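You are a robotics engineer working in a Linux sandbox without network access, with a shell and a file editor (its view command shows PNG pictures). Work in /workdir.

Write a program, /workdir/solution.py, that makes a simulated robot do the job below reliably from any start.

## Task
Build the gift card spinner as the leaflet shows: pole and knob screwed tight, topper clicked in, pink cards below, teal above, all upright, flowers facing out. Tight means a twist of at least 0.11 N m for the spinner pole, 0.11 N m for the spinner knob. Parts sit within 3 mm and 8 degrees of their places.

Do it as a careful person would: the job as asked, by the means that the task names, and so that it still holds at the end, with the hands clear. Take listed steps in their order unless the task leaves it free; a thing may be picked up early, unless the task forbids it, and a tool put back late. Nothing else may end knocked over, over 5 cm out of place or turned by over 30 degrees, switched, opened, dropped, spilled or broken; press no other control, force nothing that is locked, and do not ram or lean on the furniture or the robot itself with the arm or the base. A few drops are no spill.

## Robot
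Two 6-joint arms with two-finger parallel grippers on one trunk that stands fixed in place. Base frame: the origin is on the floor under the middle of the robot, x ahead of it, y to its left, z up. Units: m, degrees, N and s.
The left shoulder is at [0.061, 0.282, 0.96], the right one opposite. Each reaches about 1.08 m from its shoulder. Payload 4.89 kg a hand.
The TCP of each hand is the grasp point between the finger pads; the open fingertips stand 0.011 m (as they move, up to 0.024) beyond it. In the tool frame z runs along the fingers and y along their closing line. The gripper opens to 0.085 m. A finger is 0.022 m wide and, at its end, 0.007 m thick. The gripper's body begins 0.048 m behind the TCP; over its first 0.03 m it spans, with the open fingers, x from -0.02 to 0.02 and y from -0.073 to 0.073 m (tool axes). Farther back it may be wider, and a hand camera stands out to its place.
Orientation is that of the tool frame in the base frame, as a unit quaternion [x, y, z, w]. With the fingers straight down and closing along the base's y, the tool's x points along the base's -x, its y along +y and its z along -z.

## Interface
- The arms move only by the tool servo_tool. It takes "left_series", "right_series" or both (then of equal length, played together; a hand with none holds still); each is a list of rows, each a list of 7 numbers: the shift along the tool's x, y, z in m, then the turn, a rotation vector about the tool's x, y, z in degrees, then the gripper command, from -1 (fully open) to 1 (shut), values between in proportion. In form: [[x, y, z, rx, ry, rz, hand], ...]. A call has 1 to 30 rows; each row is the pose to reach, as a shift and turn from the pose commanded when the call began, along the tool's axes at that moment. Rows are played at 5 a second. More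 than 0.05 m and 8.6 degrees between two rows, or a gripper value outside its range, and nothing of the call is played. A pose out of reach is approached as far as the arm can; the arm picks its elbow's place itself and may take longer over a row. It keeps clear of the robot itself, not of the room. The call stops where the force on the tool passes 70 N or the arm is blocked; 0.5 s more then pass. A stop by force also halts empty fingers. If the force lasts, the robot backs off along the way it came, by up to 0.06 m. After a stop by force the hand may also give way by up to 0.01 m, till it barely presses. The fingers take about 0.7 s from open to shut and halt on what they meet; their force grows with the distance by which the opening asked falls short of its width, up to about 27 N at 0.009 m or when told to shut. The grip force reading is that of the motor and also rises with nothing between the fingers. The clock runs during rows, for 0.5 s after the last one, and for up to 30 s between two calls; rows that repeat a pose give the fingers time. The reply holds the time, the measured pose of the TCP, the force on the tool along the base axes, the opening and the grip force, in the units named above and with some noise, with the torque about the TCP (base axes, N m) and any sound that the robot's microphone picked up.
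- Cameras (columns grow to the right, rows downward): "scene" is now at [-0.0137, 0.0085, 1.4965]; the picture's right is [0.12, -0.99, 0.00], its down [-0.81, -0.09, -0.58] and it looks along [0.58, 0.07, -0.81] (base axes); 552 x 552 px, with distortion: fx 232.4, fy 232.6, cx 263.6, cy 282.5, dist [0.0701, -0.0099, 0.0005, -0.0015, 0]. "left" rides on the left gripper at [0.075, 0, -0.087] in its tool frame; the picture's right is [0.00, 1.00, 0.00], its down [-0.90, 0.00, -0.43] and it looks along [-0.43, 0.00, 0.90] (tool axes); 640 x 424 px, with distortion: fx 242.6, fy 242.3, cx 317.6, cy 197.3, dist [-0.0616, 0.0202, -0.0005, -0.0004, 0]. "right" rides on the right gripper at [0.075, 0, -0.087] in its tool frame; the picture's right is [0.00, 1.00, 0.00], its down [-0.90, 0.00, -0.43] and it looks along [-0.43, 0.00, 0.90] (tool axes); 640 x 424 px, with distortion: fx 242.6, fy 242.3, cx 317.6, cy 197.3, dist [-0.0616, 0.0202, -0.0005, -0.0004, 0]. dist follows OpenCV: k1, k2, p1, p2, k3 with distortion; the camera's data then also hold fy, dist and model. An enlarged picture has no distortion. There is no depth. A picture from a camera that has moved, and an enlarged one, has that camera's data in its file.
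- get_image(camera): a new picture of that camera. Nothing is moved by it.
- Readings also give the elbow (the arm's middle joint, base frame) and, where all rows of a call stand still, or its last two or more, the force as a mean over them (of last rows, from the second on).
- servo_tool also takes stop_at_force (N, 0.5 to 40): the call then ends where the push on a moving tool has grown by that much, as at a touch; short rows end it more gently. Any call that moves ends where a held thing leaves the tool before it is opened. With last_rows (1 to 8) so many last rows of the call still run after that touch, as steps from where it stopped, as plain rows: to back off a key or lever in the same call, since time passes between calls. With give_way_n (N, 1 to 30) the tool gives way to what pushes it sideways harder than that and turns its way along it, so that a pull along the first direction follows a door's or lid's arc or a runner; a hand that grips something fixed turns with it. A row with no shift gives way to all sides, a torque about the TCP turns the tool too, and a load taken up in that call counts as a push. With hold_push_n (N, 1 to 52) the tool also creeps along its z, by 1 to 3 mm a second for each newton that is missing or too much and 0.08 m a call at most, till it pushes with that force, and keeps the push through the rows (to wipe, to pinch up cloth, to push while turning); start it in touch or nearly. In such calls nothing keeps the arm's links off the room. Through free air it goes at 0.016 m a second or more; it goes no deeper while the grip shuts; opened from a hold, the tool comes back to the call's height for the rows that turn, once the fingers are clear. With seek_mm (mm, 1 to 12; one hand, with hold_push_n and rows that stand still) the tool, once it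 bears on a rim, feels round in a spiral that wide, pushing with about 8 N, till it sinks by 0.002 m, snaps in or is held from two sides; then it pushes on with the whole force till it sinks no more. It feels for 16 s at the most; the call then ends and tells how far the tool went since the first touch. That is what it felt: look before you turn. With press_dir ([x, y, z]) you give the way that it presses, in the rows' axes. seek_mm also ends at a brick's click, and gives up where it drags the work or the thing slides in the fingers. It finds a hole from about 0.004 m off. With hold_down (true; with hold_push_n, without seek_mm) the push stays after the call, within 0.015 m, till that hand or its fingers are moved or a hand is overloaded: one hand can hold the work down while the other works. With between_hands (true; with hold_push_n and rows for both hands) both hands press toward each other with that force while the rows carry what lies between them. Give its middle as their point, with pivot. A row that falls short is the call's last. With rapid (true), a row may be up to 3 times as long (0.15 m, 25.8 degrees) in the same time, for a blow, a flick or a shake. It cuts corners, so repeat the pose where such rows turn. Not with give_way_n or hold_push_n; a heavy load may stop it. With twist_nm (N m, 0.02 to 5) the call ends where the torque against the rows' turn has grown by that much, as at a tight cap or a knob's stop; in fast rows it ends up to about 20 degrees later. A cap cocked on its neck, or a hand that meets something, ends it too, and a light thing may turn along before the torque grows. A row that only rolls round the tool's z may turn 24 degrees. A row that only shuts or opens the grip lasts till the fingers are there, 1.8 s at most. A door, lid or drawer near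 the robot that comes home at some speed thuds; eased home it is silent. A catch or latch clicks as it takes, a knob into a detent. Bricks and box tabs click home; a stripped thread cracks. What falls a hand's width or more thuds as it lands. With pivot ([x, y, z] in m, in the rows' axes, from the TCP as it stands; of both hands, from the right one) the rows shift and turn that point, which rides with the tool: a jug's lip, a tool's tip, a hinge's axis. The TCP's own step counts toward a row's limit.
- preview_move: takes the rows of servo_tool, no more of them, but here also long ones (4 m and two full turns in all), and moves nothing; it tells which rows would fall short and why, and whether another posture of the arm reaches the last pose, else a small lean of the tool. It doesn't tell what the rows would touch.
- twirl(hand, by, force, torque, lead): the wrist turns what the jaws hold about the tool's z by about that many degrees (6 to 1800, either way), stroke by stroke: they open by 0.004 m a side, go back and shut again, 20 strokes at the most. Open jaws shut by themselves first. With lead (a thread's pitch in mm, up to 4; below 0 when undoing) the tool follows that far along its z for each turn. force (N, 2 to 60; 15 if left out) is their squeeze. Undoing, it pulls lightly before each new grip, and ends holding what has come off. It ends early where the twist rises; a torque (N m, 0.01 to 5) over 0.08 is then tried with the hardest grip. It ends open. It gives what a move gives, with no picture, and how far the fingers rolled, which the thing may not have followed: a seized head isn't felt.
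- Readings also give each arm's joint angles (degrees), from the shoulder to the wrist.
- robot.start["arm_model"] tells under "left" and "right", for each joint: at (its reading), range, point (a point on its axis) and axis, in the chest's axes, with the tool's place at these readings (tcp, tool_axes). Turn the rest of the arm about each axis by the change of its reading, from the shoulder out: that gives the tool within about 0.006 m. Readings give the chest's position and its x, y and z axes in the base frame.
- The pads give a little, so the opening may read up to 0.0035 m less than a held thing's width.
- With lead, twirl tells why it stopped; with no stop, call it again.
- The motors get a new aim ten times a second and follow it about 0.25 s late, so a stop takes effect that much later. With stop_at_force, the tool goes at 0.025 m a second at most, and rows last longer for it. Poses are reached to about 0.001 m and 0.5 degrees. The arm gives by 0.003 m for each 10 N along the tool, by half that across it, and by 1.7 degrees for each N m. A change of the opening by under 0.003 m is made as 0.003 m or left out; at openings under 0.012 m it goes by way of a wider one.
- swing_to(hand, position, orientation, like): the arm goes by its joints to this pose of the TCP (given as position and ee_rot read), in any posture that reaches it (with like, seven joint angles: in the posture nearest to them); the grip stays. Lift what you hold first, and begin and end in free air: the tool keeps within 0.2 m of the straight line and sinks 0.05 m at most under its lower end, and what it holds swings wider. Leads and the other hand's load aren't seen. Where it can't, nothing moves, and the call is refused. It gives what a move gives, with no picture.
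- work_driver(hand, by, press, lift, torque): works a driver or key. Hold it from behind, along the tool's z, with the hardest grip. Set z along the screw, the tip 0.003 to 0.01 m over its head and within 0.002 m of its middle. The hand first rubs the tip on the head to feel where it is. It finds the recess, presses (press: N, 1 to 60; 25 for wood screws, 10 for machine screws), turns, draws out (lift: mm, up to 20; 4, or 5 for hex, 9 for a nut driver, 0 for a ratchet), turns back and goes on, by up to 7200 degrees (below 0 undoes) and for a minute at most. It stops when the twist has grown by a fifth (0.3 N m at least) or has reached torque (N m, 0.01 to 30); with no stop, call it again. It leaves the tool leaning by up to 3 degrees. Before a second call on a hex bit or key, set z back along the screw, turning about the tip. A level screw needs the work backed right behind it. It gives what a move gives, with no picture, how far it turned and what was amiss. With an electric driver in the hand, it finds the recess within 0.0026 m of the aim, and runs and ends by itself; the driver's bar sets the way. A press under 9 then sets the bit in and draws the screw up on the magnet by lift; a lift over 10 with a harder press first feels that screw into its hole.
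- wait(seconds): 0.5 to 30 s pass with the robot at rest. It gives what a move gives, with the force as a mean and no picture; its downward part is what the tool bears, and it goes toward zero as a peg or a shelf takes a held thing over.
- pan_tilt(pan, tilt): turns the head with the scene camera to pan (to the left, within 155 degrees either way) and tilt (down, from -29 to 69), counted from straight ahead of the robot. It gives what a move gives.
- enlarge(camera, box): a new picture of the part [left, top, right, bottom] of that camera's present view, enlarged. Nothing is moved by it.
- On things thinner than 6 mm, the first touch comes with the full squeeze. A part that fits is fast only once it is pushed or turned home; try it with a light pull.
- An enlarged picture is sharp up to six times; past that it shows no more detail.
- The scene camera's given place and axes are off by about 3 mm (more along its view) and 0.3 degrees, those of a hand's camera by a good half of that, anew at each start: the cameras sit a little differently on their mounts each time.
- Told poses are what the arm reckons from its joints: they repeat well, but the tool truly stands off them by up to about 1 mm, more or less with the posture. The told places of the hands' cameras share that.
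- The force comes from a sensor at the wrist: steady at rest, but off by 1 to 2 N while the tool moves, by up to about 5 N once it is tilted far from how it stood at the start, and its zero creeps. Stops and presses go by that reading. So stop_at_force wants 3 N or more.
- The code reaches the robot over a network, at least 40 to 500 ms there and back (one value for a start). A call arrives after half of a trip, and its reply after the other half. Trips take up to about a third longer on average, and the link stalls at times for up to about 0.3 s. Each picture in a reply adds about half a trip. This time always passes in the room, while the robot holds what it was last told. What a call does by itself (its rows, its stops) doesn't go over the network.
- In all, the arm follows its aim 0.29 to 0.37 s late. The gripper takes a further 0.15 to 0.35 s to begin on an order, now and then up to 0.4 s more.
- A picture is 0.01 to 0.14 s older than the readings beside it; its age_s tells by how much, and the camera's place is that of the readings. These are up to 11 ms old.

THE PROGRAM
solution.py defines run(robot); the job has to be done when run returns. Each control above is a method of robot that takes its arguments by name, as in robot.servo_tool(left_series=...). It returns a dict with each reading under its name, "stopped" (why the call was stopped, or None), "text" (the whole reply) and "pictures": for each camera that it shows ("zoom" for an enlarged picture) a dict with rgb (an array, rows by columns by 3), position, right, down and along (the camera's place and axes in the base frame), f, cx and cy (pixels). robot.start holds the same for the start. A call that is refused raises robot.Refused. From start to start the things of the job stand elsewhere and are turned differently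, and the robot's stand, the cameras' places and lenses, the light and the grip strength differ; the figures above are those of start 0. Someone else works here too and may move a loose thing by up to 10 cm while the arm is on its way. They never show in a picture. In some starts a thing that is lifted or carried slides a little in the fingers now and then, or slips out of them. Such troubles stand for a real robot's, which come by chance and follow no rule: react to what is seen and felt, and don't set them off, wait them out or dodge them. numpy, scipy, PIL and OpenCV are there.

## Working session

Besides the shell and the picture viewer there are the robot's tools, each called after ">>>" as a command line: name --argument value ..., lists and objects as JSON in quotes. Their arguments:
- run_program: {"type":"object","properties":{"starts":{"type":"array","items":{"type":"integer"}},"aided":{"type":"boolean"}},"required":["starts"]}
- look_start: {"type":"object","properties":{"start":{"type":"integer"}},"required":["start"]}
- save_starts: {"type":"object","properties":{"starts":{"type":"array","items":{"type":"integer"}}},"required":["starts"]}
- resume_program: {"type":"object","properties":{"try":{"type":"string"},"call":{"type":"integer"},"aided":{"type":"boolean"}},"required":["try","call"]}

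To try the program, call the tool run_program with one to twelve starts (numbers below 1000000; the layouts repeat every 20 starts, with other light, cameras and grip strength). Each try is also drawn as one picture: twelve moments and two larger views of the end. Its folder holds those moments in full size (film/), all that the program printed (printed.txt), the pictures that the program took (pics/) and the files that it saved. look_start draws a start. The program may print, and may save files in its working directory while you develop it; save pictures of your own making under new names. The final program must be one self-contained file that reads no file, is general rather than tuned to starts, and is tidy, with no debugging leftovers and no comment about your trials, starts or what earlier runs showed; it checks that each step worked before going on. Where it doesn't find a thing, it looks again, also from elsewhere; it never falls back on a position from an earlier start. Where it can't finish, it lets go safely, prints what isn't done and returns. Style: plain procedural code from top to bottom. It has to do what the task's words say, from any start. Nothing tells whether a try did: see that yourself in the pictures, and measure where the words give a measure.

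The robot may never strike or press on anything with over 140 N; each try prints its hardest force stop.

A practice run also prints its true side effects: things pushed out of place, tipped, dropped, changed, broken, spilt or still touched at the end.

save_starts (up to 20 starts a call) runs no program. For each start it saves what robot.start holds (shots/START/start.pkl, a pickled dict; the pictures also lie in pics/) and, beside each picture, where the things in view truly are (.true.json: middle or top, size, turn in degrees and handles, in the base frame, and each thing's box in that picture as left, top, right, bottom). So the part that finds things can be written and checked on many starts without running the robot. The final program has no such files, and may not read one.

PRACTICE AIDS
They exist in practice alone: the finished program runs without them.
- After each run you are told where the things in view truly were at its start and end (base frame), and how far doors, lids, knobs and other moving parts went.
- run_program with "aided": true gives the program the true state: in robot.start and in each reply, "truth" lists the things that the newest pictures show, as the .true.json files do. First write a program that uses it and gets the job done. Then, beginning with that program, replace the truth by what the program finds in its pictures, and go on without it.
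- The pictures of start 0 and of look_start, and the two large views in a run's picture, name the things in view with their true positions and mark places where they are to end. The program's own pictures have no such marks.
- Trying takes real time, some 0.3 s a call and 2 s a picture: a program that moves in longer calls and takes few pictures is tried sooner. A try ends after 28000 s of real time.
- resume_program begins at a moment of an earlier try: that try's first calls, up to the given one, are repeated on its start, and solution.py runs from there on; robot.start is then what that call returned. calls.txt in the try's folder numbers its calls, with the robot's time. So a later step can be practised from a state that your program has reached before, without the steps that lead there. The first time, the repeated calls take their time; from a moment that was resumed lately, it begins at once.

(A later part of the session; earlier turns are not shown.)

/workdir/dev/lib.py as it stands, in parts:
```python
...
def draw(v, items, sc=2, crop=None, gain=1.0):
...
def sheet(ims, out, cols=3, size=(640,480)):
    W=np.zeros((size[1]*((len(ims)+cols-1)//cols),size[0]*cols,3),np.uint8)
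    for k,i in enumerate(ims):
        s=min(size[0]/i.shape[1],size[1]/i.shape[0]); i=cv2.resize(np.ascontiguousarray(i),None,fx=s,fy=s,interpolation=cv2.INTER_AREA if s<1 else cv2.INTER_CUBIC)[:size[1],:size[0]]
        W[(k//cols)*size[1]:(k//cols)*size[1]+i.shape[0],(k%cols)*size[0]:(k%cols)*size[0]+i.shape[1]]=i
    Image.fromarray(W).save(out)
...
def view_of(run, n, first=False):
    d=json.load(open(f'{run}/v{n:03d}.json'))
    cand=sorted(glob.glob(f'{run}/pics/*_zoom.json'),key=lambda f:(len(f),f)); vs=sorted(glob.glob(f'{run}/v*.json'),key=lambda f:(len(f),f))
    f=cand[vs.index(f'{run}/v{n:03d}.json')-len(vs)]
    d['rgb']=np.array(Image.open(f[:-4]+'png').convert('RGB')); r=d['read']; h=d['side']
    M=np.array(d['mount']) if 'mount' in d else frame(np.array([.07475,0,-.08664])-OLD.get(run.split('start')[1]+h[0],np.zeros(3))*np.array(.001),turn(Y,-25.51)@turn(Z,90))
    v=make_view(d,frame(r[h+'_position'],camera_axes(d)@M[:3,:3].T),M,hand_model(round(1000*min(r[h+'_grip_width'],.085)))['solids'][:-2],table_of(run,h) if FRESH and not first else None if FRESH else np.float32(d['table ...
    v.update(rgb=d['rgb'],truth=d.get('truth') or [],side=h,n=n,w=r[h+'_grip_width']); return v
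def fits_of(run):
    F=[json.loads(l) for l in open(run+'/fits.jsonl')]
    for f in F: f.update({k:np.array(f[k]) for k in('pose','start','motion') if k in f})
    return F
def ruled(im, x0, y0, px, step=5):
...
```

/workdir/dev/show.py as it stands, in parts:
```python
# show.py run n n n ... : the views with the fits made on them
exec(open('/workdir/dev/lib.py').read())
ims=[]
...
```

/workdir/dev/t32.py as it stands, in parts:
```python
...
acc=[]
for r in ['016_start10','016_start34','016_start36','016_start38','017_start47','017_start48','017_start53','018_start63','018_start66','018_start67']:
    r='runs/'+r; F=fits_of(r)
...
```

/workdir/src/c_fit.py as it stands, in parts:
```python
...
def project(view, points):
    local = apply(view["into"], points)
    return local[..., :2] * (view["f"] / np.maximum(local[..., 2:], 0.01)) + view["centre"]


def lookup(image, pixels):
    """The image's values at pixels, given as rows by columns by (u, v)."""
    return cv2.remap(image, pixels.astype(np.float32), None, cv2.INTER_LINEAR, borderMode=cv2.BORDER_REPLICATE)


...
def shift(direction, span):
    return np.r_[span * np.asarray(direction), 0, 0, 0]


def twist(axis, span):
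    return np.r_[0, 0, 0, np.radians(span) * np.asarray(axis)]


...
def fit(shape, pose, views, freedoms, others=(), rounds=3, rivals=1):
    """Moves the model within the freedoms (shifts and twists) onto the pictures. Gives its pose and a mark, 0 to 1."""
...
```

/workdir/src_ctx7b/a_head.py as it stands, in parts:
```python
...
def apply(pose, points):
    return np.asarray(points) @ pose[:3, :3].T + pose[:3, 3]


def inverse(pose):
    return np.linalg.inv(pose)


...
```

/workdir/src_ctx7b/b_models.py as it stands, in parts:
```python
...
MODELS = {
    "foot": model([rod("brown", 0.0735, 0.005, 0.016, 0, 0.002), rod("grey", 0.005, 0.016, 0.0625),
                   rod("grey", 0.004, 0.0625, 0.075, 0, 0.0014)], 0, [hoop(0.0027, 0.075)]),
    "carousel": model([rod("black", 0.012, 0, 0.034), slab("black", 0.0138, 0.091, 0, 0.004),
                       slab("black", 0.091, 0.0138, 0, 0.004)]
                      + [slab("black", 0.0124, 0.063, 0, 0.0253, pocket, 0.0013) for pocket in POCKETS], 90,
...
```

```bash
cd /workdir && export OMP_NUM_THREADS=1 OPENBLAS_NUM_THREADS=1 && cat dev/show.py | head -20; python3 - <<'E'
exec(open('/workdir/dev/lib.py').read())
ims=[]
for run,n in (('019_start80',425),('018_start66',561),('016_start36',410),('019_start69',349),('016_start37',398),('016_start35',374)):
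    v=view_of('runs/'+run,n); im=np.ascontiguousarray(np.clip(v['rgb']*1.1,0,255).astype(np.uint8)[::-1,::-1]); cv2.putText(im,f'{run} {n}',(5,30),0,.9,(255,0,0),2); ims.append(im)
sheet(ims,'m.png',3,(600,480))
E
cat src/f_move.py; grep -n -A8 '"topper"\|"knob"' src/b_models.py | sed -n 1,40p
```

```text
# show.py run n n n ... : the views with the fits made on them
exec(open('/workdir/dev/lib.py').read())
ims=[]
for a in sys.argv[1:]:
    if '_' in a: run='runs/'+a; F=fits_of(run); continue
    n=int(a); v=view_of(run,n); last={}
    for f in F:
        if n in f['views']:
            for i in f['which']: last[i]=(f['before'][i]['kind'],np.array(f['motion'])@np.array(f['before'][i]['pose']))
    im=np.ascontiguousarray(draw(v,list(last.values()),2,None,1.25)); cv2.putText(im,f'{run[9:]} {n}',(5,40),0,1.3,(255,255,255),3); ims.append(im)
c=min(3,len(ims)) if len(ims)!=4 else 2
sheet(ims,'m.png',c,(600,440) if c>2 else (860,600))
# ---------------------------------------------------------------- moving and looking

def call(control, **arguments):
    reply = getattr(STATE["robot"], control)(**arguments)
    if "left_position" in reply:
        STATE["reading"] = reply
    return reply


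def tool_of(hand):
    reading = STATE["reading"]
    return frame(reading[hand + "_position"], Rotation.from_quat(reading[hand + "_ee_rot"]).as_matrix())


def width_of(hand):
    return min(STATE["reading"][hand + "_grip_width"], WIDE)


def load_of(hand):
    """The shape of what the hand holds, and its pose in the tool frame."""
    for thing in things_that_are("held"):
        if thing["hand"] == hand:
            return MODELS[thing["kind"]], thing["held"]
    return None


def play(hand, poses, **options):
    """Moves the tool through the poses. Gives the reason if the robot stopped on the way."""
    start, command = tool_of(hand), 1 - 2 * STATE[hand]["opening"] / WIDE
    while poses:
        count = 30 if len(poses) <= 23 else 20
        steps = [inverse(start) @ pose for pose in poses[:count]]
        rows = [[*step[:3, 3], *Rotation.from_matrix(step[:3, :3]).as_rotvec(degrees=True), command] for step in steps]
        stopped = call("servo_tool", **{hand + "_series": np.array(rows).tolist()}, **options)["stopped"]
        if stopped:
            return stopped
        start, poses = poses[:count][-1], poses[count:]
    return None


def follow(hand, poses):
    """Moves through the poses and comes to rest at the last. After a push the arm is under tension, and the first
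    move falls short by as much; so what is left is made up once."""
    goal = poses[-1]
    for _ in range(2):
        stopped = play(hand, poses + [goal] * 2)
        if stopped:
            raise Trouble(f"the {hand} hand was stopped: {stopped}")
        if np.linalg.norm(tool_of(hand)[:3, 3] - goal[:3, 3]) < 0.012:
            return
        poses = between(hand, tool_of(hand), goal, 0.01)
    raise Trouble(f"the {hand} hand fell short of its goal")


def glide(hand, goal, step=0.03):
    follow(hand, between(hand, tool_of(hand), goal, step))


def creep(hand, goal, force=5):
    """Moves slowly toward the goal. Gives the reason if the tool met something on the way."""
    start = tool_of(hand)
    rows = int(np.linalg.norm(goal[:3, 3] - start[:3, 3]) / 0.003) + 1
    return play(hand, [frame(place, goal[:3, :3]) for place in np.linspace(start[:3, 3], goal[:3, 3], rows + 1)[1:]]
                + [goal], stop_at_force=force)


def travel(hand, goal):
    other = "left" if hand == "right" else "right"
    if apart(tool_of(other)[:3, 3], parking(other)[:3, 3]) > 0.02 and not np.allclose(goal, parking(hand)):
        travel(other, parking(other))
    follow(hand, route(hand, tool_of(hand), goal, width_of(hand), load_of(hand)))


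def parking(hand):
    return tool_pose([0.42, 0.5 * HANDS[hand], 1.08])


def set_opening(hand, opening):
    STATE[hand]["opening"] = min(opening, WIDE)
    play(hand, [tool_of(hand)])


def raised(pose, height):
    return frame(height * Z) @ pose


def camera_axes(picture):
    return Rotation.from_matrix(np.transpose([picture["right"], picture["down"], picture["along"]])).as_matrix()


def look(hand, points=None):
    """An enlarged picture that takes in the points, or all that is seen before the fingers."""
    state, box, load = STATE[hand], [106, 0, 534, 284], load_of(hand)
    solids = hand_model(round(width_of(hand) * 1000))["solids"][:-2]
    if points is None:
        solids = solids + ([planes @ inverse(load[1]) for planes in load[0]["solids"]] if load else [])
    else:
        pixels = project({**state["lens"], "into": inverse(tool_of(hand) @ state["mount"])}, points)
        middle = np.clip((pixels.min(0) + pixels.max(0)) / 2, [54, 36], [586, 388])
        half = np.maximum(0.55 * np.ptp(pixels, axis=0) + 12, [54, 36])
        box = [int(value) for value in np.clip([*middle - half, *middle + half], 0, [640, 424] * 2)]
    picture = call("enlarge", camera=hand, box=box)["pictures"]["zoom"]
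    tool = frame(tool_of(hand)[:3, 3], camera_axes(picture) @ state["mount"][:3, :3].T)
    view = make_view(picture, tool, state["mount"], solids, state["table colour"])
    state["table colour"] = view["table_colour"]
    return view


def look_at(hand, *things):
    for thing in things_that_are("held"):
        thing["pose"] = tool_of(thing["hand"]) @ thing["held"]
    return look(hand, np.vstack([apply(thing["pose"], MODELS[thing["kind"]]["probes"]) for thing in things]))


127:    "topper": model([slab("white", 0.0055, 0.0551, 0.0195, 0.0549), rod("pale", 0.007, 0.0143, 0.02),
128-                     rod("pale", 0.0028, 0.0005, 0.0143, 0.0017)], 180, price()),
129-    "ring": model([rod("white", 0.015, 0, 0.012, 0.0006, 0.0006)], 0,
130-                  [hoop(0.00525, 0.011), hoop(0.00625, 0.012), hoop(0.0147, 0.0117)]),
131-    "pole": model([rod("pale", 0.0124, 0, 0.08), rod("grey", 0.005, 0.08, 0.1145),
132-                   rod("grey", 0.004, 0.1145, 0.127, 0, 0.0014)], 0, [hoop(0.0027, 0.127)]),
133-    "block": model([slab("brown", 0.044, 0.044, 0, 0.022)], 90),
134:    "knob": model([rod("brown", 0.0138, 0, 0.036, 0.0006, 0.0006)], 0),
135-}
136-FLOWER = model([slab("pink", 0.0053, 0.0551, 0.0003, 0.076) | NO_EDGES], lines=flower())
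137-SLOT = model([slab("pale", 0.046, 0.08, -0.008, 0), slab("pale", 0.014, 0.065, 0, 0.016)])
138-CARDS = ("pink", "teal")
139:COUNTS = {"foot": 1, "carousel": 2, "pink": 4, "teal": 4, "topper": 1, "ring": 1, "pole": 1, "knob": 1, "block": 1}
140-
141-# The ways in which a thing can rest: its turn about its y, the height of its origin over the table, the turn about
142-# the vertical after which it looks the same, and the colour and height of the section by which it is searched for.
143-STANCES = {
144-    "foot": [(0, 0, 0, "brown", 0.012)],
145-    "carousel": [(0, 0, 90, "black", 0.02), (90, 0.0585, 360, "black", 0.11)],
146-    "pink": [(0, 0.008, 180, "pink", 0.077), (0, 0, 180, "pink", 0.069), (90, 0.003, 180, "pink", 0.003)],
147-    "teal": [(0, 0.008, 180, "teal", 0.077), (0, 0, 180, "teal", 0.069), (90, 0.003, 180, "teal", 0.003)],
148:    "topper": [(96, 0.0085, 360, "white", 0.005)],
149-    "ring": [(0, 0, 0, "white", 0.008), (90, 0.015, 180, "white", 0.015)],
150-    "pole": [(0, 0, 0, "pale", 0.04), (90, 0.0125, 360, "grey", 0.0125)],
151-    "block": [(0, 0, 90, "brown", 0.015)],
152:    "knob": [(90, 0.014, 180, "brown", 0.014), (0, 0, 0, "brown", 0.02), (180, 0.036, 0, "brown", 0.02)],
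153-}
154-
155-
156-# The edges of the wide open finger pads that the hand's camera sees, in the tool frame.
157-PAD_LINES = [(X, [(11, 43.55, -26), (11, 43.55, 7), (11, 48.55, 7), (11, 48.55, -26)]),
158-             (X, [(11, 52.1, -27), (11, 52.1, -6)]), (-Y, [(-7, 42.5, 11.4), (6, 42.5, 11.4)]),
159-             (-Y, [(10.4, 42.5, 6), (10.4, 42.5, -25.9), (-11.35, 42.5, -25.9), (-11.35, 42.5, 7)])]
160-PADS = model([slab("black", 0.04, 0.076, -0.085, -0.048) | NO_EDGES],
```

View /workdir/m.png

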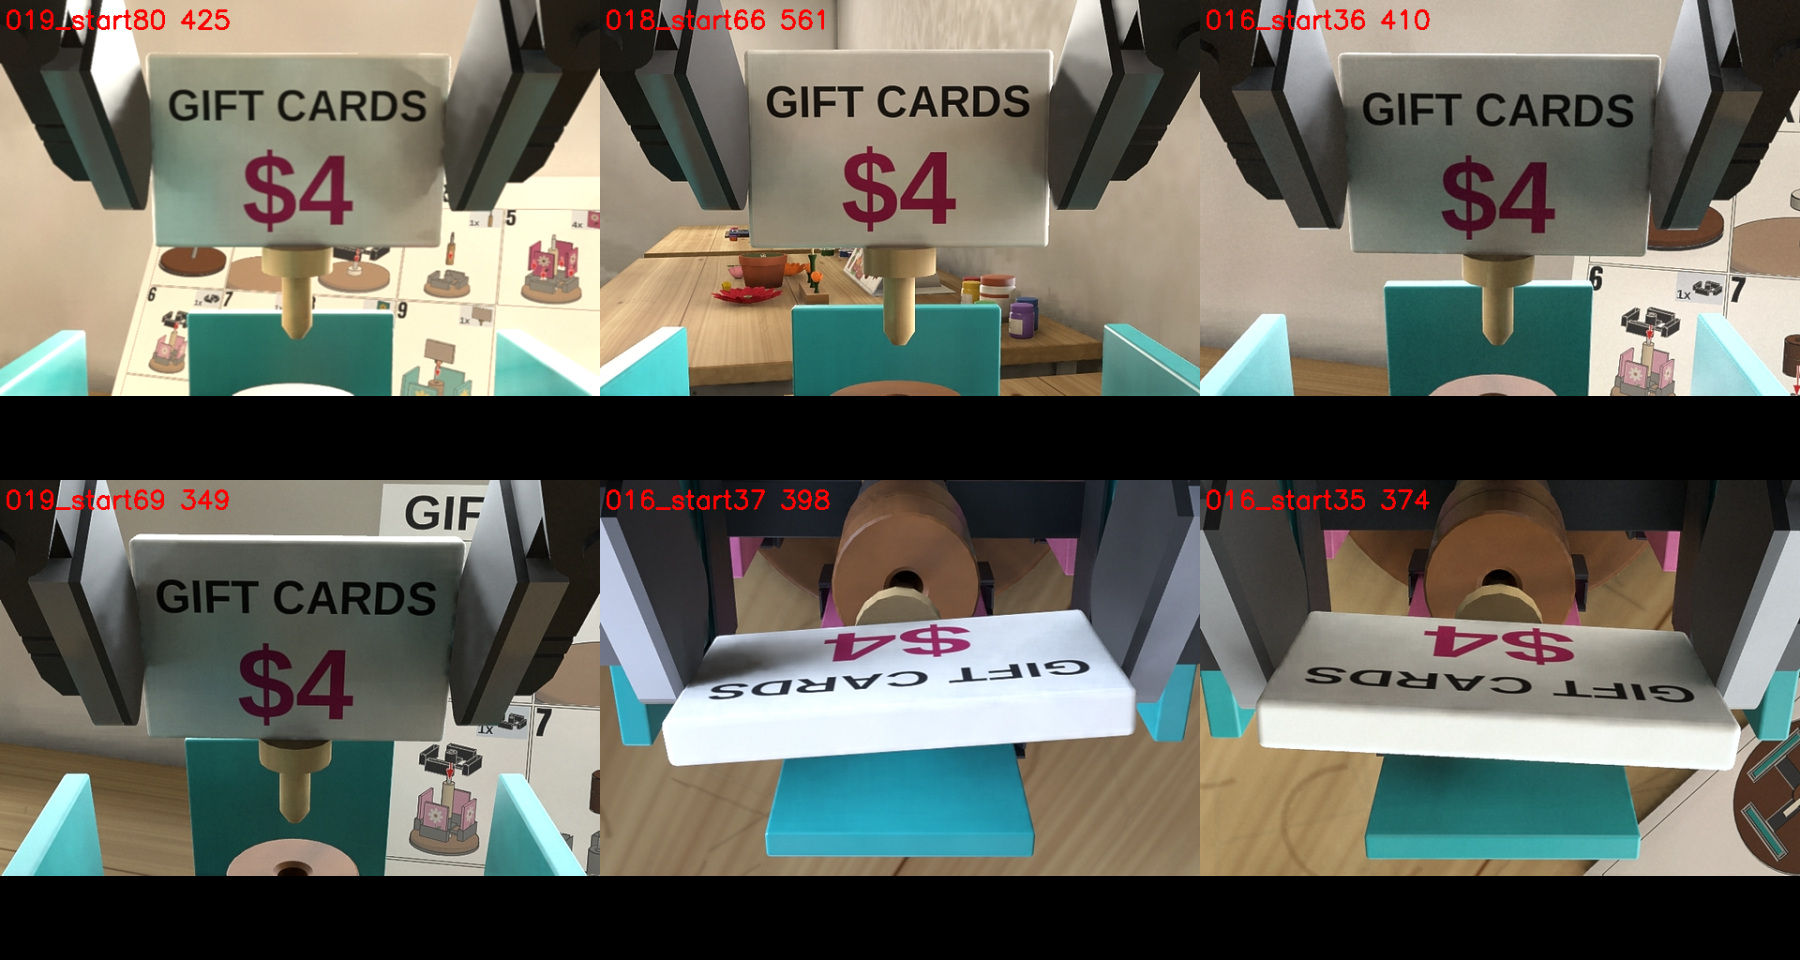

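```bash
cd /workdir && export OMP_NUM_THREADS=1 OPENBLAS_NUM_THREADS=1 && python3 - <<'E'
exec(open('/workdir/dev/lib.py').read())
ims=[]
for run,n in (('019_start80',425),('018_start66',561),('019_start73',395),('016_start35',374)):
    run='runs/'+run; v=view_of(run,n); f=[f for f in fits_of(run) if f['views'][0]==n][0]; P=np.array(f['before'][f['first']]['pose'])
    P=fit(MODELS['topper'],P,[v],[shift(X,.002),shift(Y,.002),shift(Z,.002),twist(P[:3,2],5)],rounds=4)[0]
    im=np.ascontiguousarray(draw(v,[('topper',P)],2,60,1.0)); cv2.putText(im,f'{run} {n}',(5,30),0,.9,(255,0,0),2); ims.append(im)
sheet(ims,'m.png',2,(800,640))
E
sed -n 1,126p src/b_models.py; sed -n 160,185p src/b_models.py
```

```text
# ---------------------------------------------------------------- models of the things

# The materials, and how much a step in brightness counts at their outlines beside a step in colour.
COLOURS = {"grey": 0.6, "white": 0.5, "black": 0.6, "pink": 0.3, "teal": 0.3, "brown": 0.12, "pale": 1.0}
# Pale wood is much like the table, so its edges count less.
PALE = list(COLOURS).index("pale")


def edge_samples(start, end, face_a, face_b, coarsest, colour):
    """Points along an edge, with its direction, the normals of its two faces, the length that each stands for, and
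    the size of the coarsest pixels that show it where it is not on the outline."""
    length = np.linalg.norm(end - start)
    count = max(1, round(length / 0.0025))
    return [[*(start + (end - start) * share), *(end - start) / length, *face_a, *face_b, coarsest, length / count,
             list(COLOURS).index(colour)] for share in (np.arange(count) + 0.5) / count]


def line(face, corners, coarsest=1.0):
    """A line that shows on a face, such as the rim of a hole."""
    return [sample for start, end in itertools.pairwise(np.array(corners))
            for sample in edge_samples(start, end, face, face, coarsest, "grey")]


def hoop(radius, height, face=Z):
    return line(face, circle(radius, height)[np.arange(-1, 24)])


def convex(colour, corners):
    hull = ConvexHull(corners)
    normals, samples = hull.equations[:, :3], []
    for i, (triangle, neighbours) in enumerate(zip(hull.simplices, hull.neighbors)):
        for k, j in enumerate(neighbours):
            if j > i and normals[i] @ normals[j] < 0.9999:
                start, end = hull.points[np.delete(triangle, k)]
                samples += edge_samples(start, end, normals[i], normals[j], normals[i] @ normals[j] < 0.5, colour)
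    return {"planes": np.unique(hull.equations.round(7), axis=0), "corners": hull.points[hull.vertices],
            "samples": samples, "colour": colour}


def circle(radius, height, count=24):
    angles = np.linspace(0, 2 * np.pi, count, endpoint=False)
    radius *= 3 / (2 + np.cos(angles[1] / 2))
    return np.c_[radius * np.cos(angles), radius * np.sin(angles), np.full(count, height)]


def rod(colour, radius, low, high, bevel_low=0.0, bevel_high=0.0):
    rings = {(radius - bevel_low, low), (radius, low + bevel_low), (radius, high - bevel_high),
             (radius - bevel_high, high)}
    return convex(colour, np.vstack([circle(*ring, 64 if radius > 0.05 else 24) for ring in sorted(rings)]))


def slab(colour, depth, width, low, high, pose=np.eye(4), flare=0.0):
    return convex(colour, apply(pose, [(i * (depth + more) / 2, j * (width + more) / 2, z) for i in (-1, 1)
                                       for j in (-1, 1) for z, more in ((low, 0), (high, flare))]))


def model(pieces, period=360, lines=(), probe_step=0.007):
    """The period is the turn about its z after which the thing has the same shape; 0 if it is round.
    Its edges serve to fit it to pictures; its probes and planes serve to measure gaps."""
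    samples = np.vstack([piece["samples"] for piece in pieces] + list(lines))
    points, solids = samples[:, :3], [piece["planes"] for piece in pieces]
    probes = np.vstack([points[np.unique(np.floor(points / probe_step), axis=0, return_index=True)[1]]]
                       + [piece["corners"][::1 + len(piece["corners"]) // 24] for piece in pieces])
    low, high = points.min(0), points.max(0)
    return {"points": points, "along": samples[:, 3:6], "face_a": samples[:, 6:9], "face_b": samples[:, 9:12],
            "coarsest": samples[:, 12], "length": samples[:, 13], "colour": samples[:, 14].astype(int),
            "pieces": pieces, "solids": solids, "planes": np.vstack(solids), "probes": probes,
            "starts": np.cumsum([0] + [len(planes) for planes in solids[:-1]]), "period": period,
            "middle": (low + high) / 2, "radius": np.linalg.norm(points - (low + high) / 2, axis=1).max()}


def joined(shapes, poses):
    """The edges and solids of several shapes, each at its pose, as one shape."""
    pairs = list(zip(shapes, poses))
    whole = {key: np.concatenate([shape[key] for shape in shapes]) for key in ("coarsest", "length", "colour")}
    for key in ("along", "face_a", "face_b"):
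        whole[key] = np.vstack([shape[key] @ pose[:3, :3].T for shape, pose in pairs])
    whole["points"] = np.vstack([apply(pose, shape["points"]) for shape, pose in pairs])
    whole["solids"] = [planes @ inverse(pose) for shape, pose in pairs for planes in shape["solids"]]
    return {**whole, "middle": apply(poses[0], shapes[0]["middle"])}


def distances(shape, pose, points):
    """How far the points are outside a shape, at least; below 0 inside."""
    heights = apply(inverse(pose), points) @ shape["planes"][:, :3].T + shape["planes"][:, 3]
    return np.maximum.reduceat(heights, shape["starts"], axis=1).min(1)


def gap(shape_a, pose_a, shape_b, pose_b):
    rough = (np.linalg.norm(apply(pose_a, shape_a["middle"]) - apply(pose_b, shape_b["middle"]))
             - shape_a["radius"] - shape_b["radius"])
    if rough > 0.03:
        return rough
    return min(distances(shape_a, pose_a, apply(pose_b, shape_b["probes"])).min(),
               distances(shape_b, pose_b, apply(pose_a, shape_a["probes"])).min())


def flower():
    """The lines of the flower on a card's face."""
    petal = np.array([(0, 3.4, 8.5), (0, 3.7, 12), (0, 2.8, 15.5), (0, 1.3, 17.8), (0, 0, 18.5)]) / 1000
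    shapes = [petal * [1, side, 1] @ turn(X, angle) for angle in range(0, 360, 45) for side in (1, -1)]
    heart = circle(0.0045, 0, 12)[np.arange(-1, 12), ::-1]
    return [line(X, corners + [0.003, 0, 0.051], 0.0005) for corners in shapes + [heart]]


def price():
    """The lines of the "$4" on the topper's two faces."""
    strokes = [[(5.9, 37), (8.8, 37), (8.8, 23.9), (6.3, 23.9), (6.3, 34.5), (2.4, 28.5), (10.5, 28.5), (10.5, 26.6),
                (0.3, 26.6), (0.3, 28.5), (5.9, 37)],
               [(-0.7, 33.6), (-1.7, 35.9), (-5.4, 37), (-8.9, 36), (-10, 33.4), (-9, 30.9), (-6, 29.7)],
               [(-4.8, 31.6), (-1.4, 30.3), (-0.3, 27.8), (-1.4, 25.3), (-5.4, 24.2), (-9.2, 25.3), (-10.4, 27.8)]]
    return [line(side * X, [(0.00275 * side, y * side / 1000, z / 1000) for y, z in stroke], 0.0007)
            for stroke in strokes for side in (1, -1)]


NO_EDGES = {"samples": np.zeros((0, 15))}
POCKETS = [frame(axes=turn(Z, 90 * i)) @ frame([0.0517, 0, 0]) for i in range(4)]
MODELS = {
    "foot": model([rod("brown", 0.0735, 0.005, 0.016, 0, 0.002), rod("grey", 0.005, 0.016, 0.0625),
                   rod("grey", 0.004, 0.0625, 0.075, 0, 0.0014)], 0, [hoop(0.0027, 0.075)]),
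    "carousel": model([rod("black", 0.012, 0, 0.034), slab("black", 0.0138, 0.091, 0, 0.004),
                       slab("black", 0.091, 0.0138, 0, 0.004)]
                      + [slab("black", 0.0124, 0.063, 0, 0.0253, pocket, 0.0013) for pocket in POCKETS], 90,
                      [hoop(0.00525, 0.033), hoop(0.00625, 0.034)]),
    "pink": model([slab("pink", 0.0053, 0.0551, 0.0003, 0.076)], 180, flower()),
    "teal": model([slab("teal", 0.0053, 0.0551, 0.0003, 0.076)], 180, flower()),
PADS = model([slab("black", 0.04, 0.076, -0.085, -0.048) | NO_EDGES],
             lines=[line(face * mirror, np.array(corners) * mirror / 1000)
                    for face, corners in PAD_LINES for mirror in ([1, 1, 1], [1, -1, 1])])


def finger_tip(opening):
    """How far the fingertips stand beyond the TCP."""
    return np.sqrt(0.05715 ** 2 - (opening / 2 - 0.005) ** 2) - 0.0328


@functools.cache
def hand_model(millimetres):
    """The gripper at an opening, in the tool frame. The last two pieces, neck and camera, are never in view."""
    inner, tip = millimetres / 2000, finger_tip(millimetres / 1000)
    pad = [(inner, tip - 0.04), (inner + 0.018, tip - 0.04), (inner + 0.0075, tip), (inner, tip)]
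    links = [(0.004, -0.08), (0.06, -0.08), (max(0.062, inner + 0.031), -0.055), (inner + 0.022, tip - 0.034),
             (inner + 0.007, tip - 0.034)]
    palm = [(x * half, y * 0.038, z) for half, z in ((0.02, -0.085), (0.02, -0.06), (0.004, -0.048))
            for x in (-1, 1) for y in (-1, 1)]
    pieces = [convex("black", [(x, side * y, z) for y, z in section for x in (-half, half)])
              for section, half in ((pad, 0.011), (links, 0.02)) for side in (1, -1)] + [convex("black", palm)]
    camera = frame([0.075, 0, -0.087], turn(Y, -25.6))
    return model(pieces + [rod("black", 0.04, -0.22, -0.078), slab("black", 0.048, 0.048, -0.03, 0.003, camera)],
                 probe_step=0.05)
```

View /workdir/m.png

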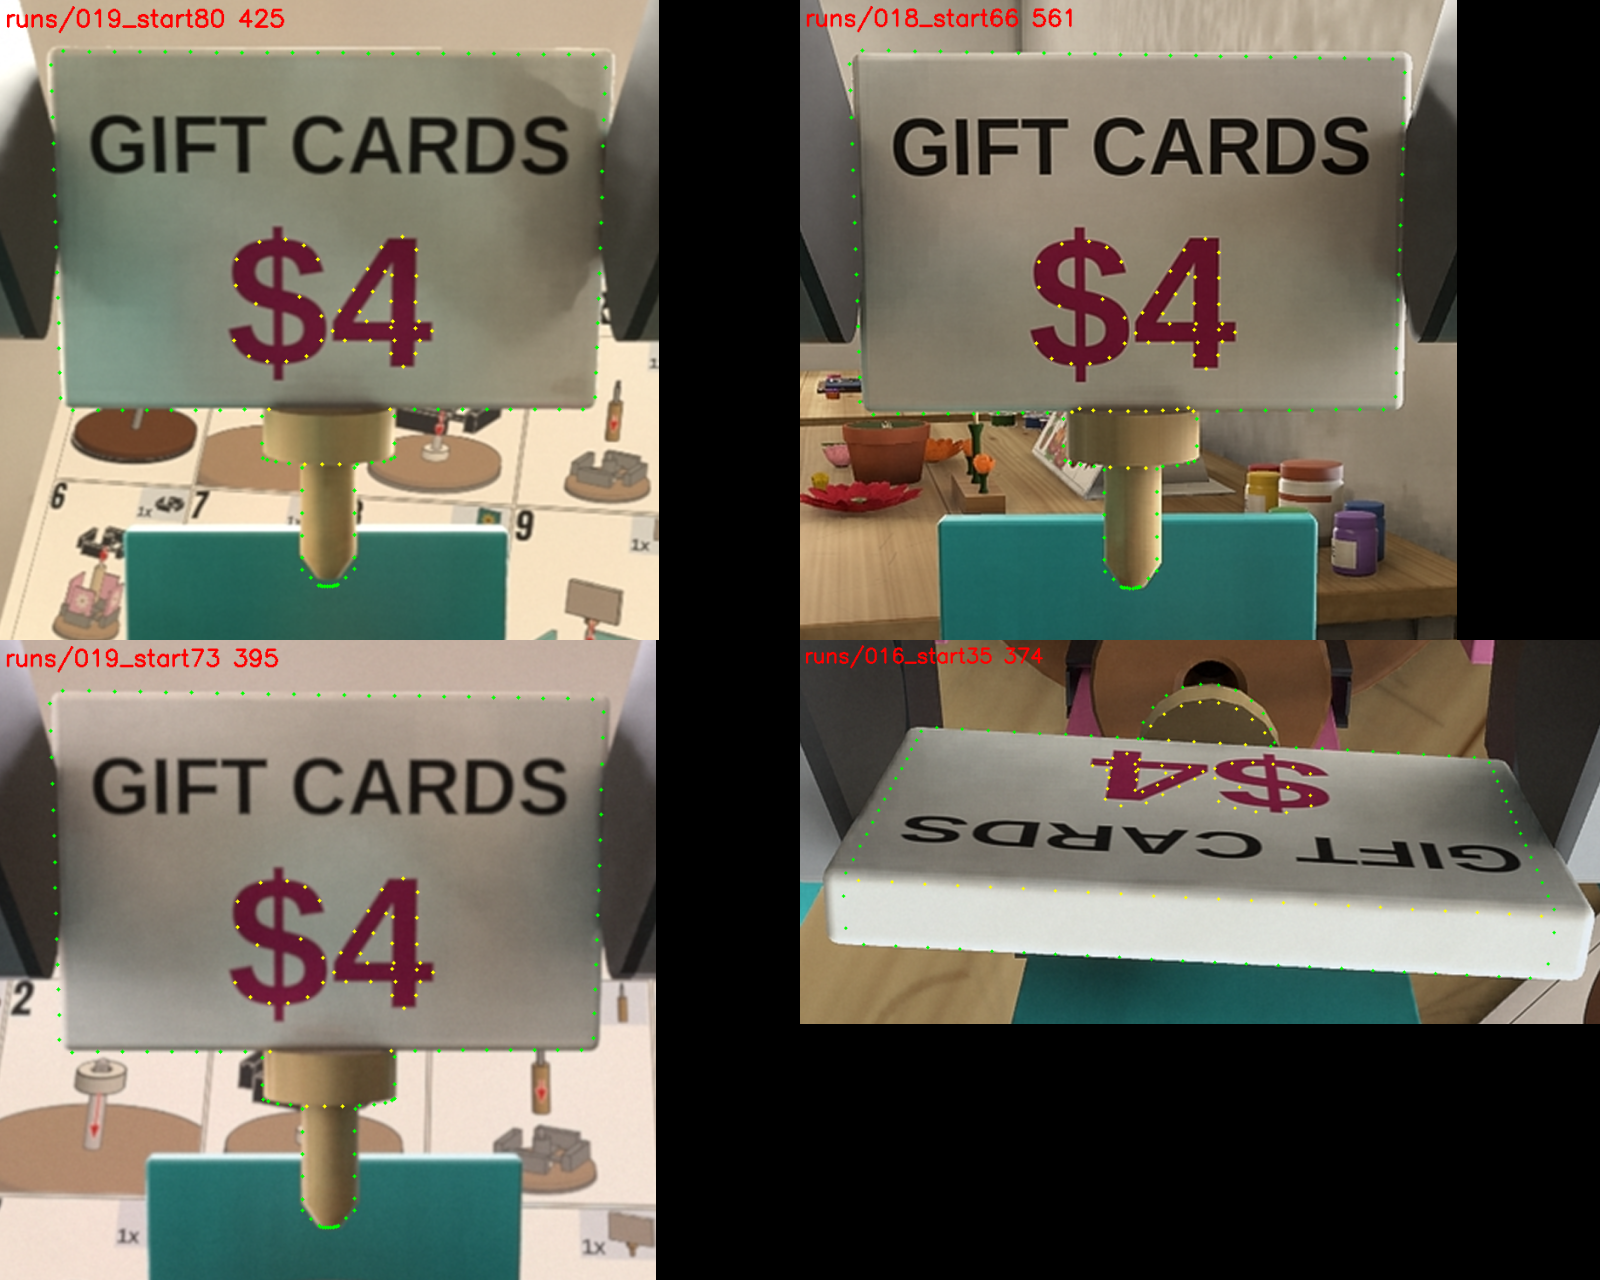

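```bash
cd /workdir && for f in runs/01[4-9]*/log.txt; do awk -v f=$(dirname $f | cut -c6-) '/CARRY/{k=$4; c=$0; n=0} /play.*seek_mm/{ if(!n++) print f,k,$1}' $f; done | awk '{printf "%s %s %s; ", $1,$2,$3} END{print ""}'; grep -c "CARRY.*SPINNER" runs/01[4-9]*/log.txt | awk -F: '{s+=$2} END{print s}'; awk '/^\[(39[0-9]|40[0-9]|41[0-9]) /' runs/016_start37/log.txt | cut -c1-200 | head -40
```

```text
014_start0 carousel [84; 014_start3 topper [433; 014_start4 ring [105; 014_start4 pink [169; 014_start4 carousel [302; 014_start5 ring [52; 014_start5 carousel [75; 014_start7 ring [67; 014_start8 ring [52; 014_start8 carousel [71; 014_start8 knob [234; 014_start8 topper [343; 015_start0 ring [67; 015_start0 carousel [124; 015_start0 carousel [258; 015_start0 topper [418; 015_start11 ring [67; 015_start11 ring [78; 015_start11 carousel [100; 015_start11 topper [449; 015_start12 ring [52; 015_start12 carousel [71; 015_start13 topper [412; 015_start2 pole [134; 015_start2 topper [468; 015_start2 topper [525; 015_start4 ring [81; 015_start6 ring [82; 015_start6 carousel [101; 015_start6 pink [218; 015_start6 carousel [240; 018_start61 teal [605; 018_start62 ring [67; 018_start62 teal [655; 019_start80 topper [430; 
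656
[390 1108s]   play {'stop_at_force': 5} off [0.0 0.3 0.1] F [0.5, 0.3, 1.1] M [-0.06, 0.17, -0.1]
[391 1108s]   fit loose topper v391 (0.5966 -0.4557 0.7485 x0.6 t96.0/-179) d [1.1 -1.3 0.0] 0.0deg mark 0.48 true[-4.1 1.0 0.4] t96
[392 1110s]   play {'stop_at_force': 5} off [-0.3 -0.6 0.3] F [0.5, 0.8, 1.0] M [-0.11, 0.16, -0.16]
[393 1112s]   grip 0.0563 30.2 F [0.5, 0.8, 1.5]
[398 1125s]   fit held topper v398 (0.7387 -0.0042 0.9663 x122.9 t0.7/-129) d [-0.8 -0.4 0.0] 4.4deg mark 0.35 true[1.5 -0.5 3.0] t3
[398 1125s]   fit held topper v398 (0.7379 -0.0019 0.9593 x123.1 t0.3/-31) d [-5.2 -0.0 5.9] 4.6deg mark 0.56 true[2.0 -3.0 10.0] t3
[398 1125s]   fit held topper v398 (0.7366 -0.0028 0.9592 x122.5 t1.4/-142) d [-0.2 -1.6 -0.0] 1.6deg mark 0.61 true[4.0 -1.8 10.1] t3
[398 1125s]   fit held topper v398 (0.7390 -0.0040 0.9693 x123.0 t3.0/-57) d [1.7 -0.0 -1.7] 5.3deg mark 0.67 true[0.2 0.3 0.0] t3
[398 1125s]   fit held topper v398 (0.7392 -0.0039 0.9693 x123.0 t3.0/-62) d [0.0 0.2 0.0] 0.3deg mark 0.67 true[0.1 0.2 0.0] t3
[399 1125s]   fit built foot+13 v399 (0.7375 -0.0030 0.7400 x0.0 t0.0/0) d [-0.6 -0.1 0.0] 0.0deg mark 0.44 true[-0.5 0.0 -3.0] t0
[399 1125s]   fit built carousel+4 v399 (0.7375 -0.0030 0.8830 x-61.7 t0.0/0) d [0.0 0.0 0.0] 0.4deg mark 0.56 true[0.5 0.0 0.0] t0
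[399 1125s]   fit built foot+13 v399 (0.7376 -0.0030 0.7400 x0.0 t0.0/0) d [0.1 0.1 0.0] 0.0deg mark 0.46 true[-0.6 -0.0 -3.0] t0
[401 1128s]   fit held topper v401 (0.7376 -0.0026 0.9665 x118.5 t0.2/6) d [-0.0 -0.0 0.0] 0.0deg mark 0.62 true[3.3 -2.4 10.8] t3
[401 1128s]   fit held topper v401 (0.7375 -0.0025 0.9661 x118.5 t0.2/1) d [-0.2 -0.0 0.3] 0.0deg mark 0.62 true[3.4 -2.5 11.2] t3
[401 1128s]   fit held topper v401 (0.7375 -0.0025 0.9661 x118.5 t0.1/-38) d [-0.0 -0.0 -0.0] 0.1deg mark 0.62 true[3.5 -2.5 11.2] t3
[401 1128s]   fit held topper v401 (0.7376 -0.0025 0.9664 x118.5 t0.2/-30) d [0.0 0.0 0.1] 0.1deg mark 0.62 true[3.3 -2.4 10.9] t3
[401 1128s]   fit held topper v401 (0.7376 -0.0025 0.9664 x118.5 t0.2/-66) d [-0.0 0.1 -0.0] 0.2deg mark 0.62 true[3.3 -2.4 10.9] t3
[402 1128s]   fit built foot+13 v402 (0.7376 -0.0026 0.7400 x0.0 t0.0/0) d [0.0 0.4 0.0] 0.0deg mark 0.43 true[-0.6 -0.4 -3.0] t0
[402 1128s]   fit built carousel+4 v402 (0.7376 -0.0026 0.8830 x-61.7 t0.0/0) d [0.0 0.0 0.0] 0.0deg mark 0.54 true[0.4 -0.4 0.0] t0
[402 1128s]   fit built foot+13 v402 (0.7376 -0.0026 0.7400 x0.0 t0.0/0) d [0.0 0.0 0.0] 0.0deg mark 0.45 true[-0.6 -0.4 -3.0] t0
[404 1135s]    reply servo_tool ['stopped in row 10 (right hand): TOUCH'] 
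[404 1135s]   play {'stop_at_force': 4} off [-0.2 0.0 2.3] F [0.3, 1.6, 2.3] M [-0.26, -0.04, 0.06]
[407 1138s]   fit built foot+13 v407 (0.7375 -0.0026 0.7400 x0.0 t0.0/0) d [-0.1 -0.0 0.0] 0.0deg mark 0.46 true[-0.5 -0.4 -3.0] t0
[407 1138s]   fit built carousel+4 v407 (0.7375 -0.0026 0.8830 x-61.6 t0.0/0) d [0.0 0.0 0.0] 0.1deg mark 0.55 true[0.5 -0.4 0.0] t0
[407 1138s]   fit built foot+13 v407 (0.7376 -0.0026 0.7400 x0.0 t0.0/0) d [0.0 0.0 0.0] 0.0deg mark 0.47 true[-0.6 -0.4 -3.0] t0
[408 1138s]   fit loose topper v408 (0.7370 -0.0027 0.9400 x116.3 t0.0/0) d [-0.6 -0.2 0.0] 2.2deg mark 0.74 true[0.0 -0.3 1.3] t0
[408 1138s]   fit loose topper v408 (0.7370 -0.0027 0.9401 x116.3 t0.0/0) d [0.0 0.0 0.1] 0.0deg mark 0.74 true[0.0 -0.3 1.2] t0
[408 1138s]   fit loose topper v408 (0.7370 -0.0027 0.9401 x116.3 t0.0/0) d [0.0 0.0 0.0] 0.0deg mark 0.74! true[0.0 -0.3 1.2] t0
[411 1148s]    reply servo_tool ['stopped in row 9 (right hand): TOUCH'] 
[411 1148s]   play {'stop_at_force': 5} off [-0.1 0.1 9.3] F [0.1, 0.0, 1.5] M [-0.02, 0.04, -0.01]
[412 1152s]    reply servo_tool ['heard: snap'] 
[412 1152s]   play {'hold_push_n': 35} off [0.4 0.6 -1.5] F [-1.0, -0.7, 34.9] M [-0.04, 0.12, -0.01]
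[416 1157s]   fit built foot+13 v416 (0.7378 -0.0030 0.7400 x0.0 t0.0/0) d [0.3 -0.4 0.0] 0.0deg mark 0.46 true[-0.8 -0.0 -3.0] t0
[416 1157s]   fit built carousel+4 v416 (0.7378 -0.0030 0.8830 x-61.3 t0.0/0) d [-0.0 0.0 0.0] 0.2deg mark 0.58 true[0.2 -0.0 0.0] t0
[416 1157s]   fit built foot+13 v416 (0.7378 -0.0030 0.7400 x0.0 t0.0/0) d [-0.0 -0.0 0.0] 0.0deg mark 0.48 true[-0.8 -0.0 -3.0] t0
[417 1157s]   fit loose topper v417 (0.7377 -0.0033 0.9400 x116.3 t0.0/0) d [-0.1 -0.3 0.0] 0.0deg mark 0.73 true[-0.7 0.3 0.3] t0
[417 1157s]   fit loose topper v417 (0.7377 -0.0033 0.9401 x116.3 t0.0/0) d [0.0 0.0 0.1] 0.0deg mark 0.73 true[-0.7 0.3 0.2] t0
[417 1157s]   fit loose topper v417 (0.7377 -0.0033 0.9401 x116.3 t0.0/0) d [0.0 0.0 0.0] 0.0deg mark 0.73! true[-0.7 0.3 0.2] t0
[419 1165s] END built 15 real 1736
```

```bash
cd /workdir && export OMP_NUM_THREADS=1 OPENBLAS_NUM_THREADS=1 && python3 - <<'E'
exec(open('/workdir/dev/lib.py').read())
ims=[]
for run,n in (('018_start66',561),('016_start36',410),('017_start53',478)):
    run='runs/'+run; v=view_of(run,n); f=[f for f in fits_of(run) if f['views'][0]==n][0]; P=np.array(f['before'][f['first']]['pose'])
    P=fit(MODELS['topper'],P,[v],[shift(X,.002),shift(Y,.002),shift(Z,.002),twist(P[:3,2],5)],rounds=4)[0]
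    side=np.sign(apply(inverse(P),v['pose'][:3,3])[0]); px=28
    ys=np.arange(-30,30,1/px); zs=np.arange(57,40,-1/px)
    pts=np.array(np.broadcast_arrays(2.75*side,ys[None]*side,zs[:,None])).transpose(1,2,0)/1000
    im=lookup(v['rgb'].astype(np.float32),project(v,apply(P,pts)))
    L=im.mean(2); band=L[(zs<47.6)&(zs>44.4)].mean(0); g=np.abs(np.gradient(ndimage.gaussian_filter1d(band,2)))
    print(np.round(ys[(g==ndimage.maximum_filter1d(g,15))&(g>.3*g.max())],2))
    col=L[:,np.abs(ys)<22].mean(1); g=np.abs(np.gradient(ndimage.gaussian_filter1d(col,2))); print(np.round(zs[(g==ndimage.maximum_filter1d(g,15))&(g>.3*g.max())],2))
    ims.append(ruled(im*1.2,-30,-57,px))
Image.fromarray(np.vstack(ims[:2])).save('m.png')
E
```

```text
[-23.54 -22.43 -18.46 -17.46 -16.36 -15.32 -14.18  -9.32  -8.18  -3.79  -2.68   7.82   8.89  13.54  14.75  17.21  18.39]
[54.54 48.61 47.79 43.39]
[-23.96 -22.82 -18.68 -17.64 -16.5  -15.39 -14.29  -9.25  -8.11  -3.64  -2.54   7.96   9.07  12.61  13.61  14.71  17.21  18.32  19.39  23.64  27.54]
[55.46 55.11 48.71 47.86 43.29]
[-23.79 -22.61 -18.54 -17.5  -16.36 -15.29 -14.14  -9.18  -8.04  -3.61  -2.5    8.04   9.14  13.71  14.86  17.39  18.5   23.93]
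[55.43 55.11 48.93 48.07 43.43]
```

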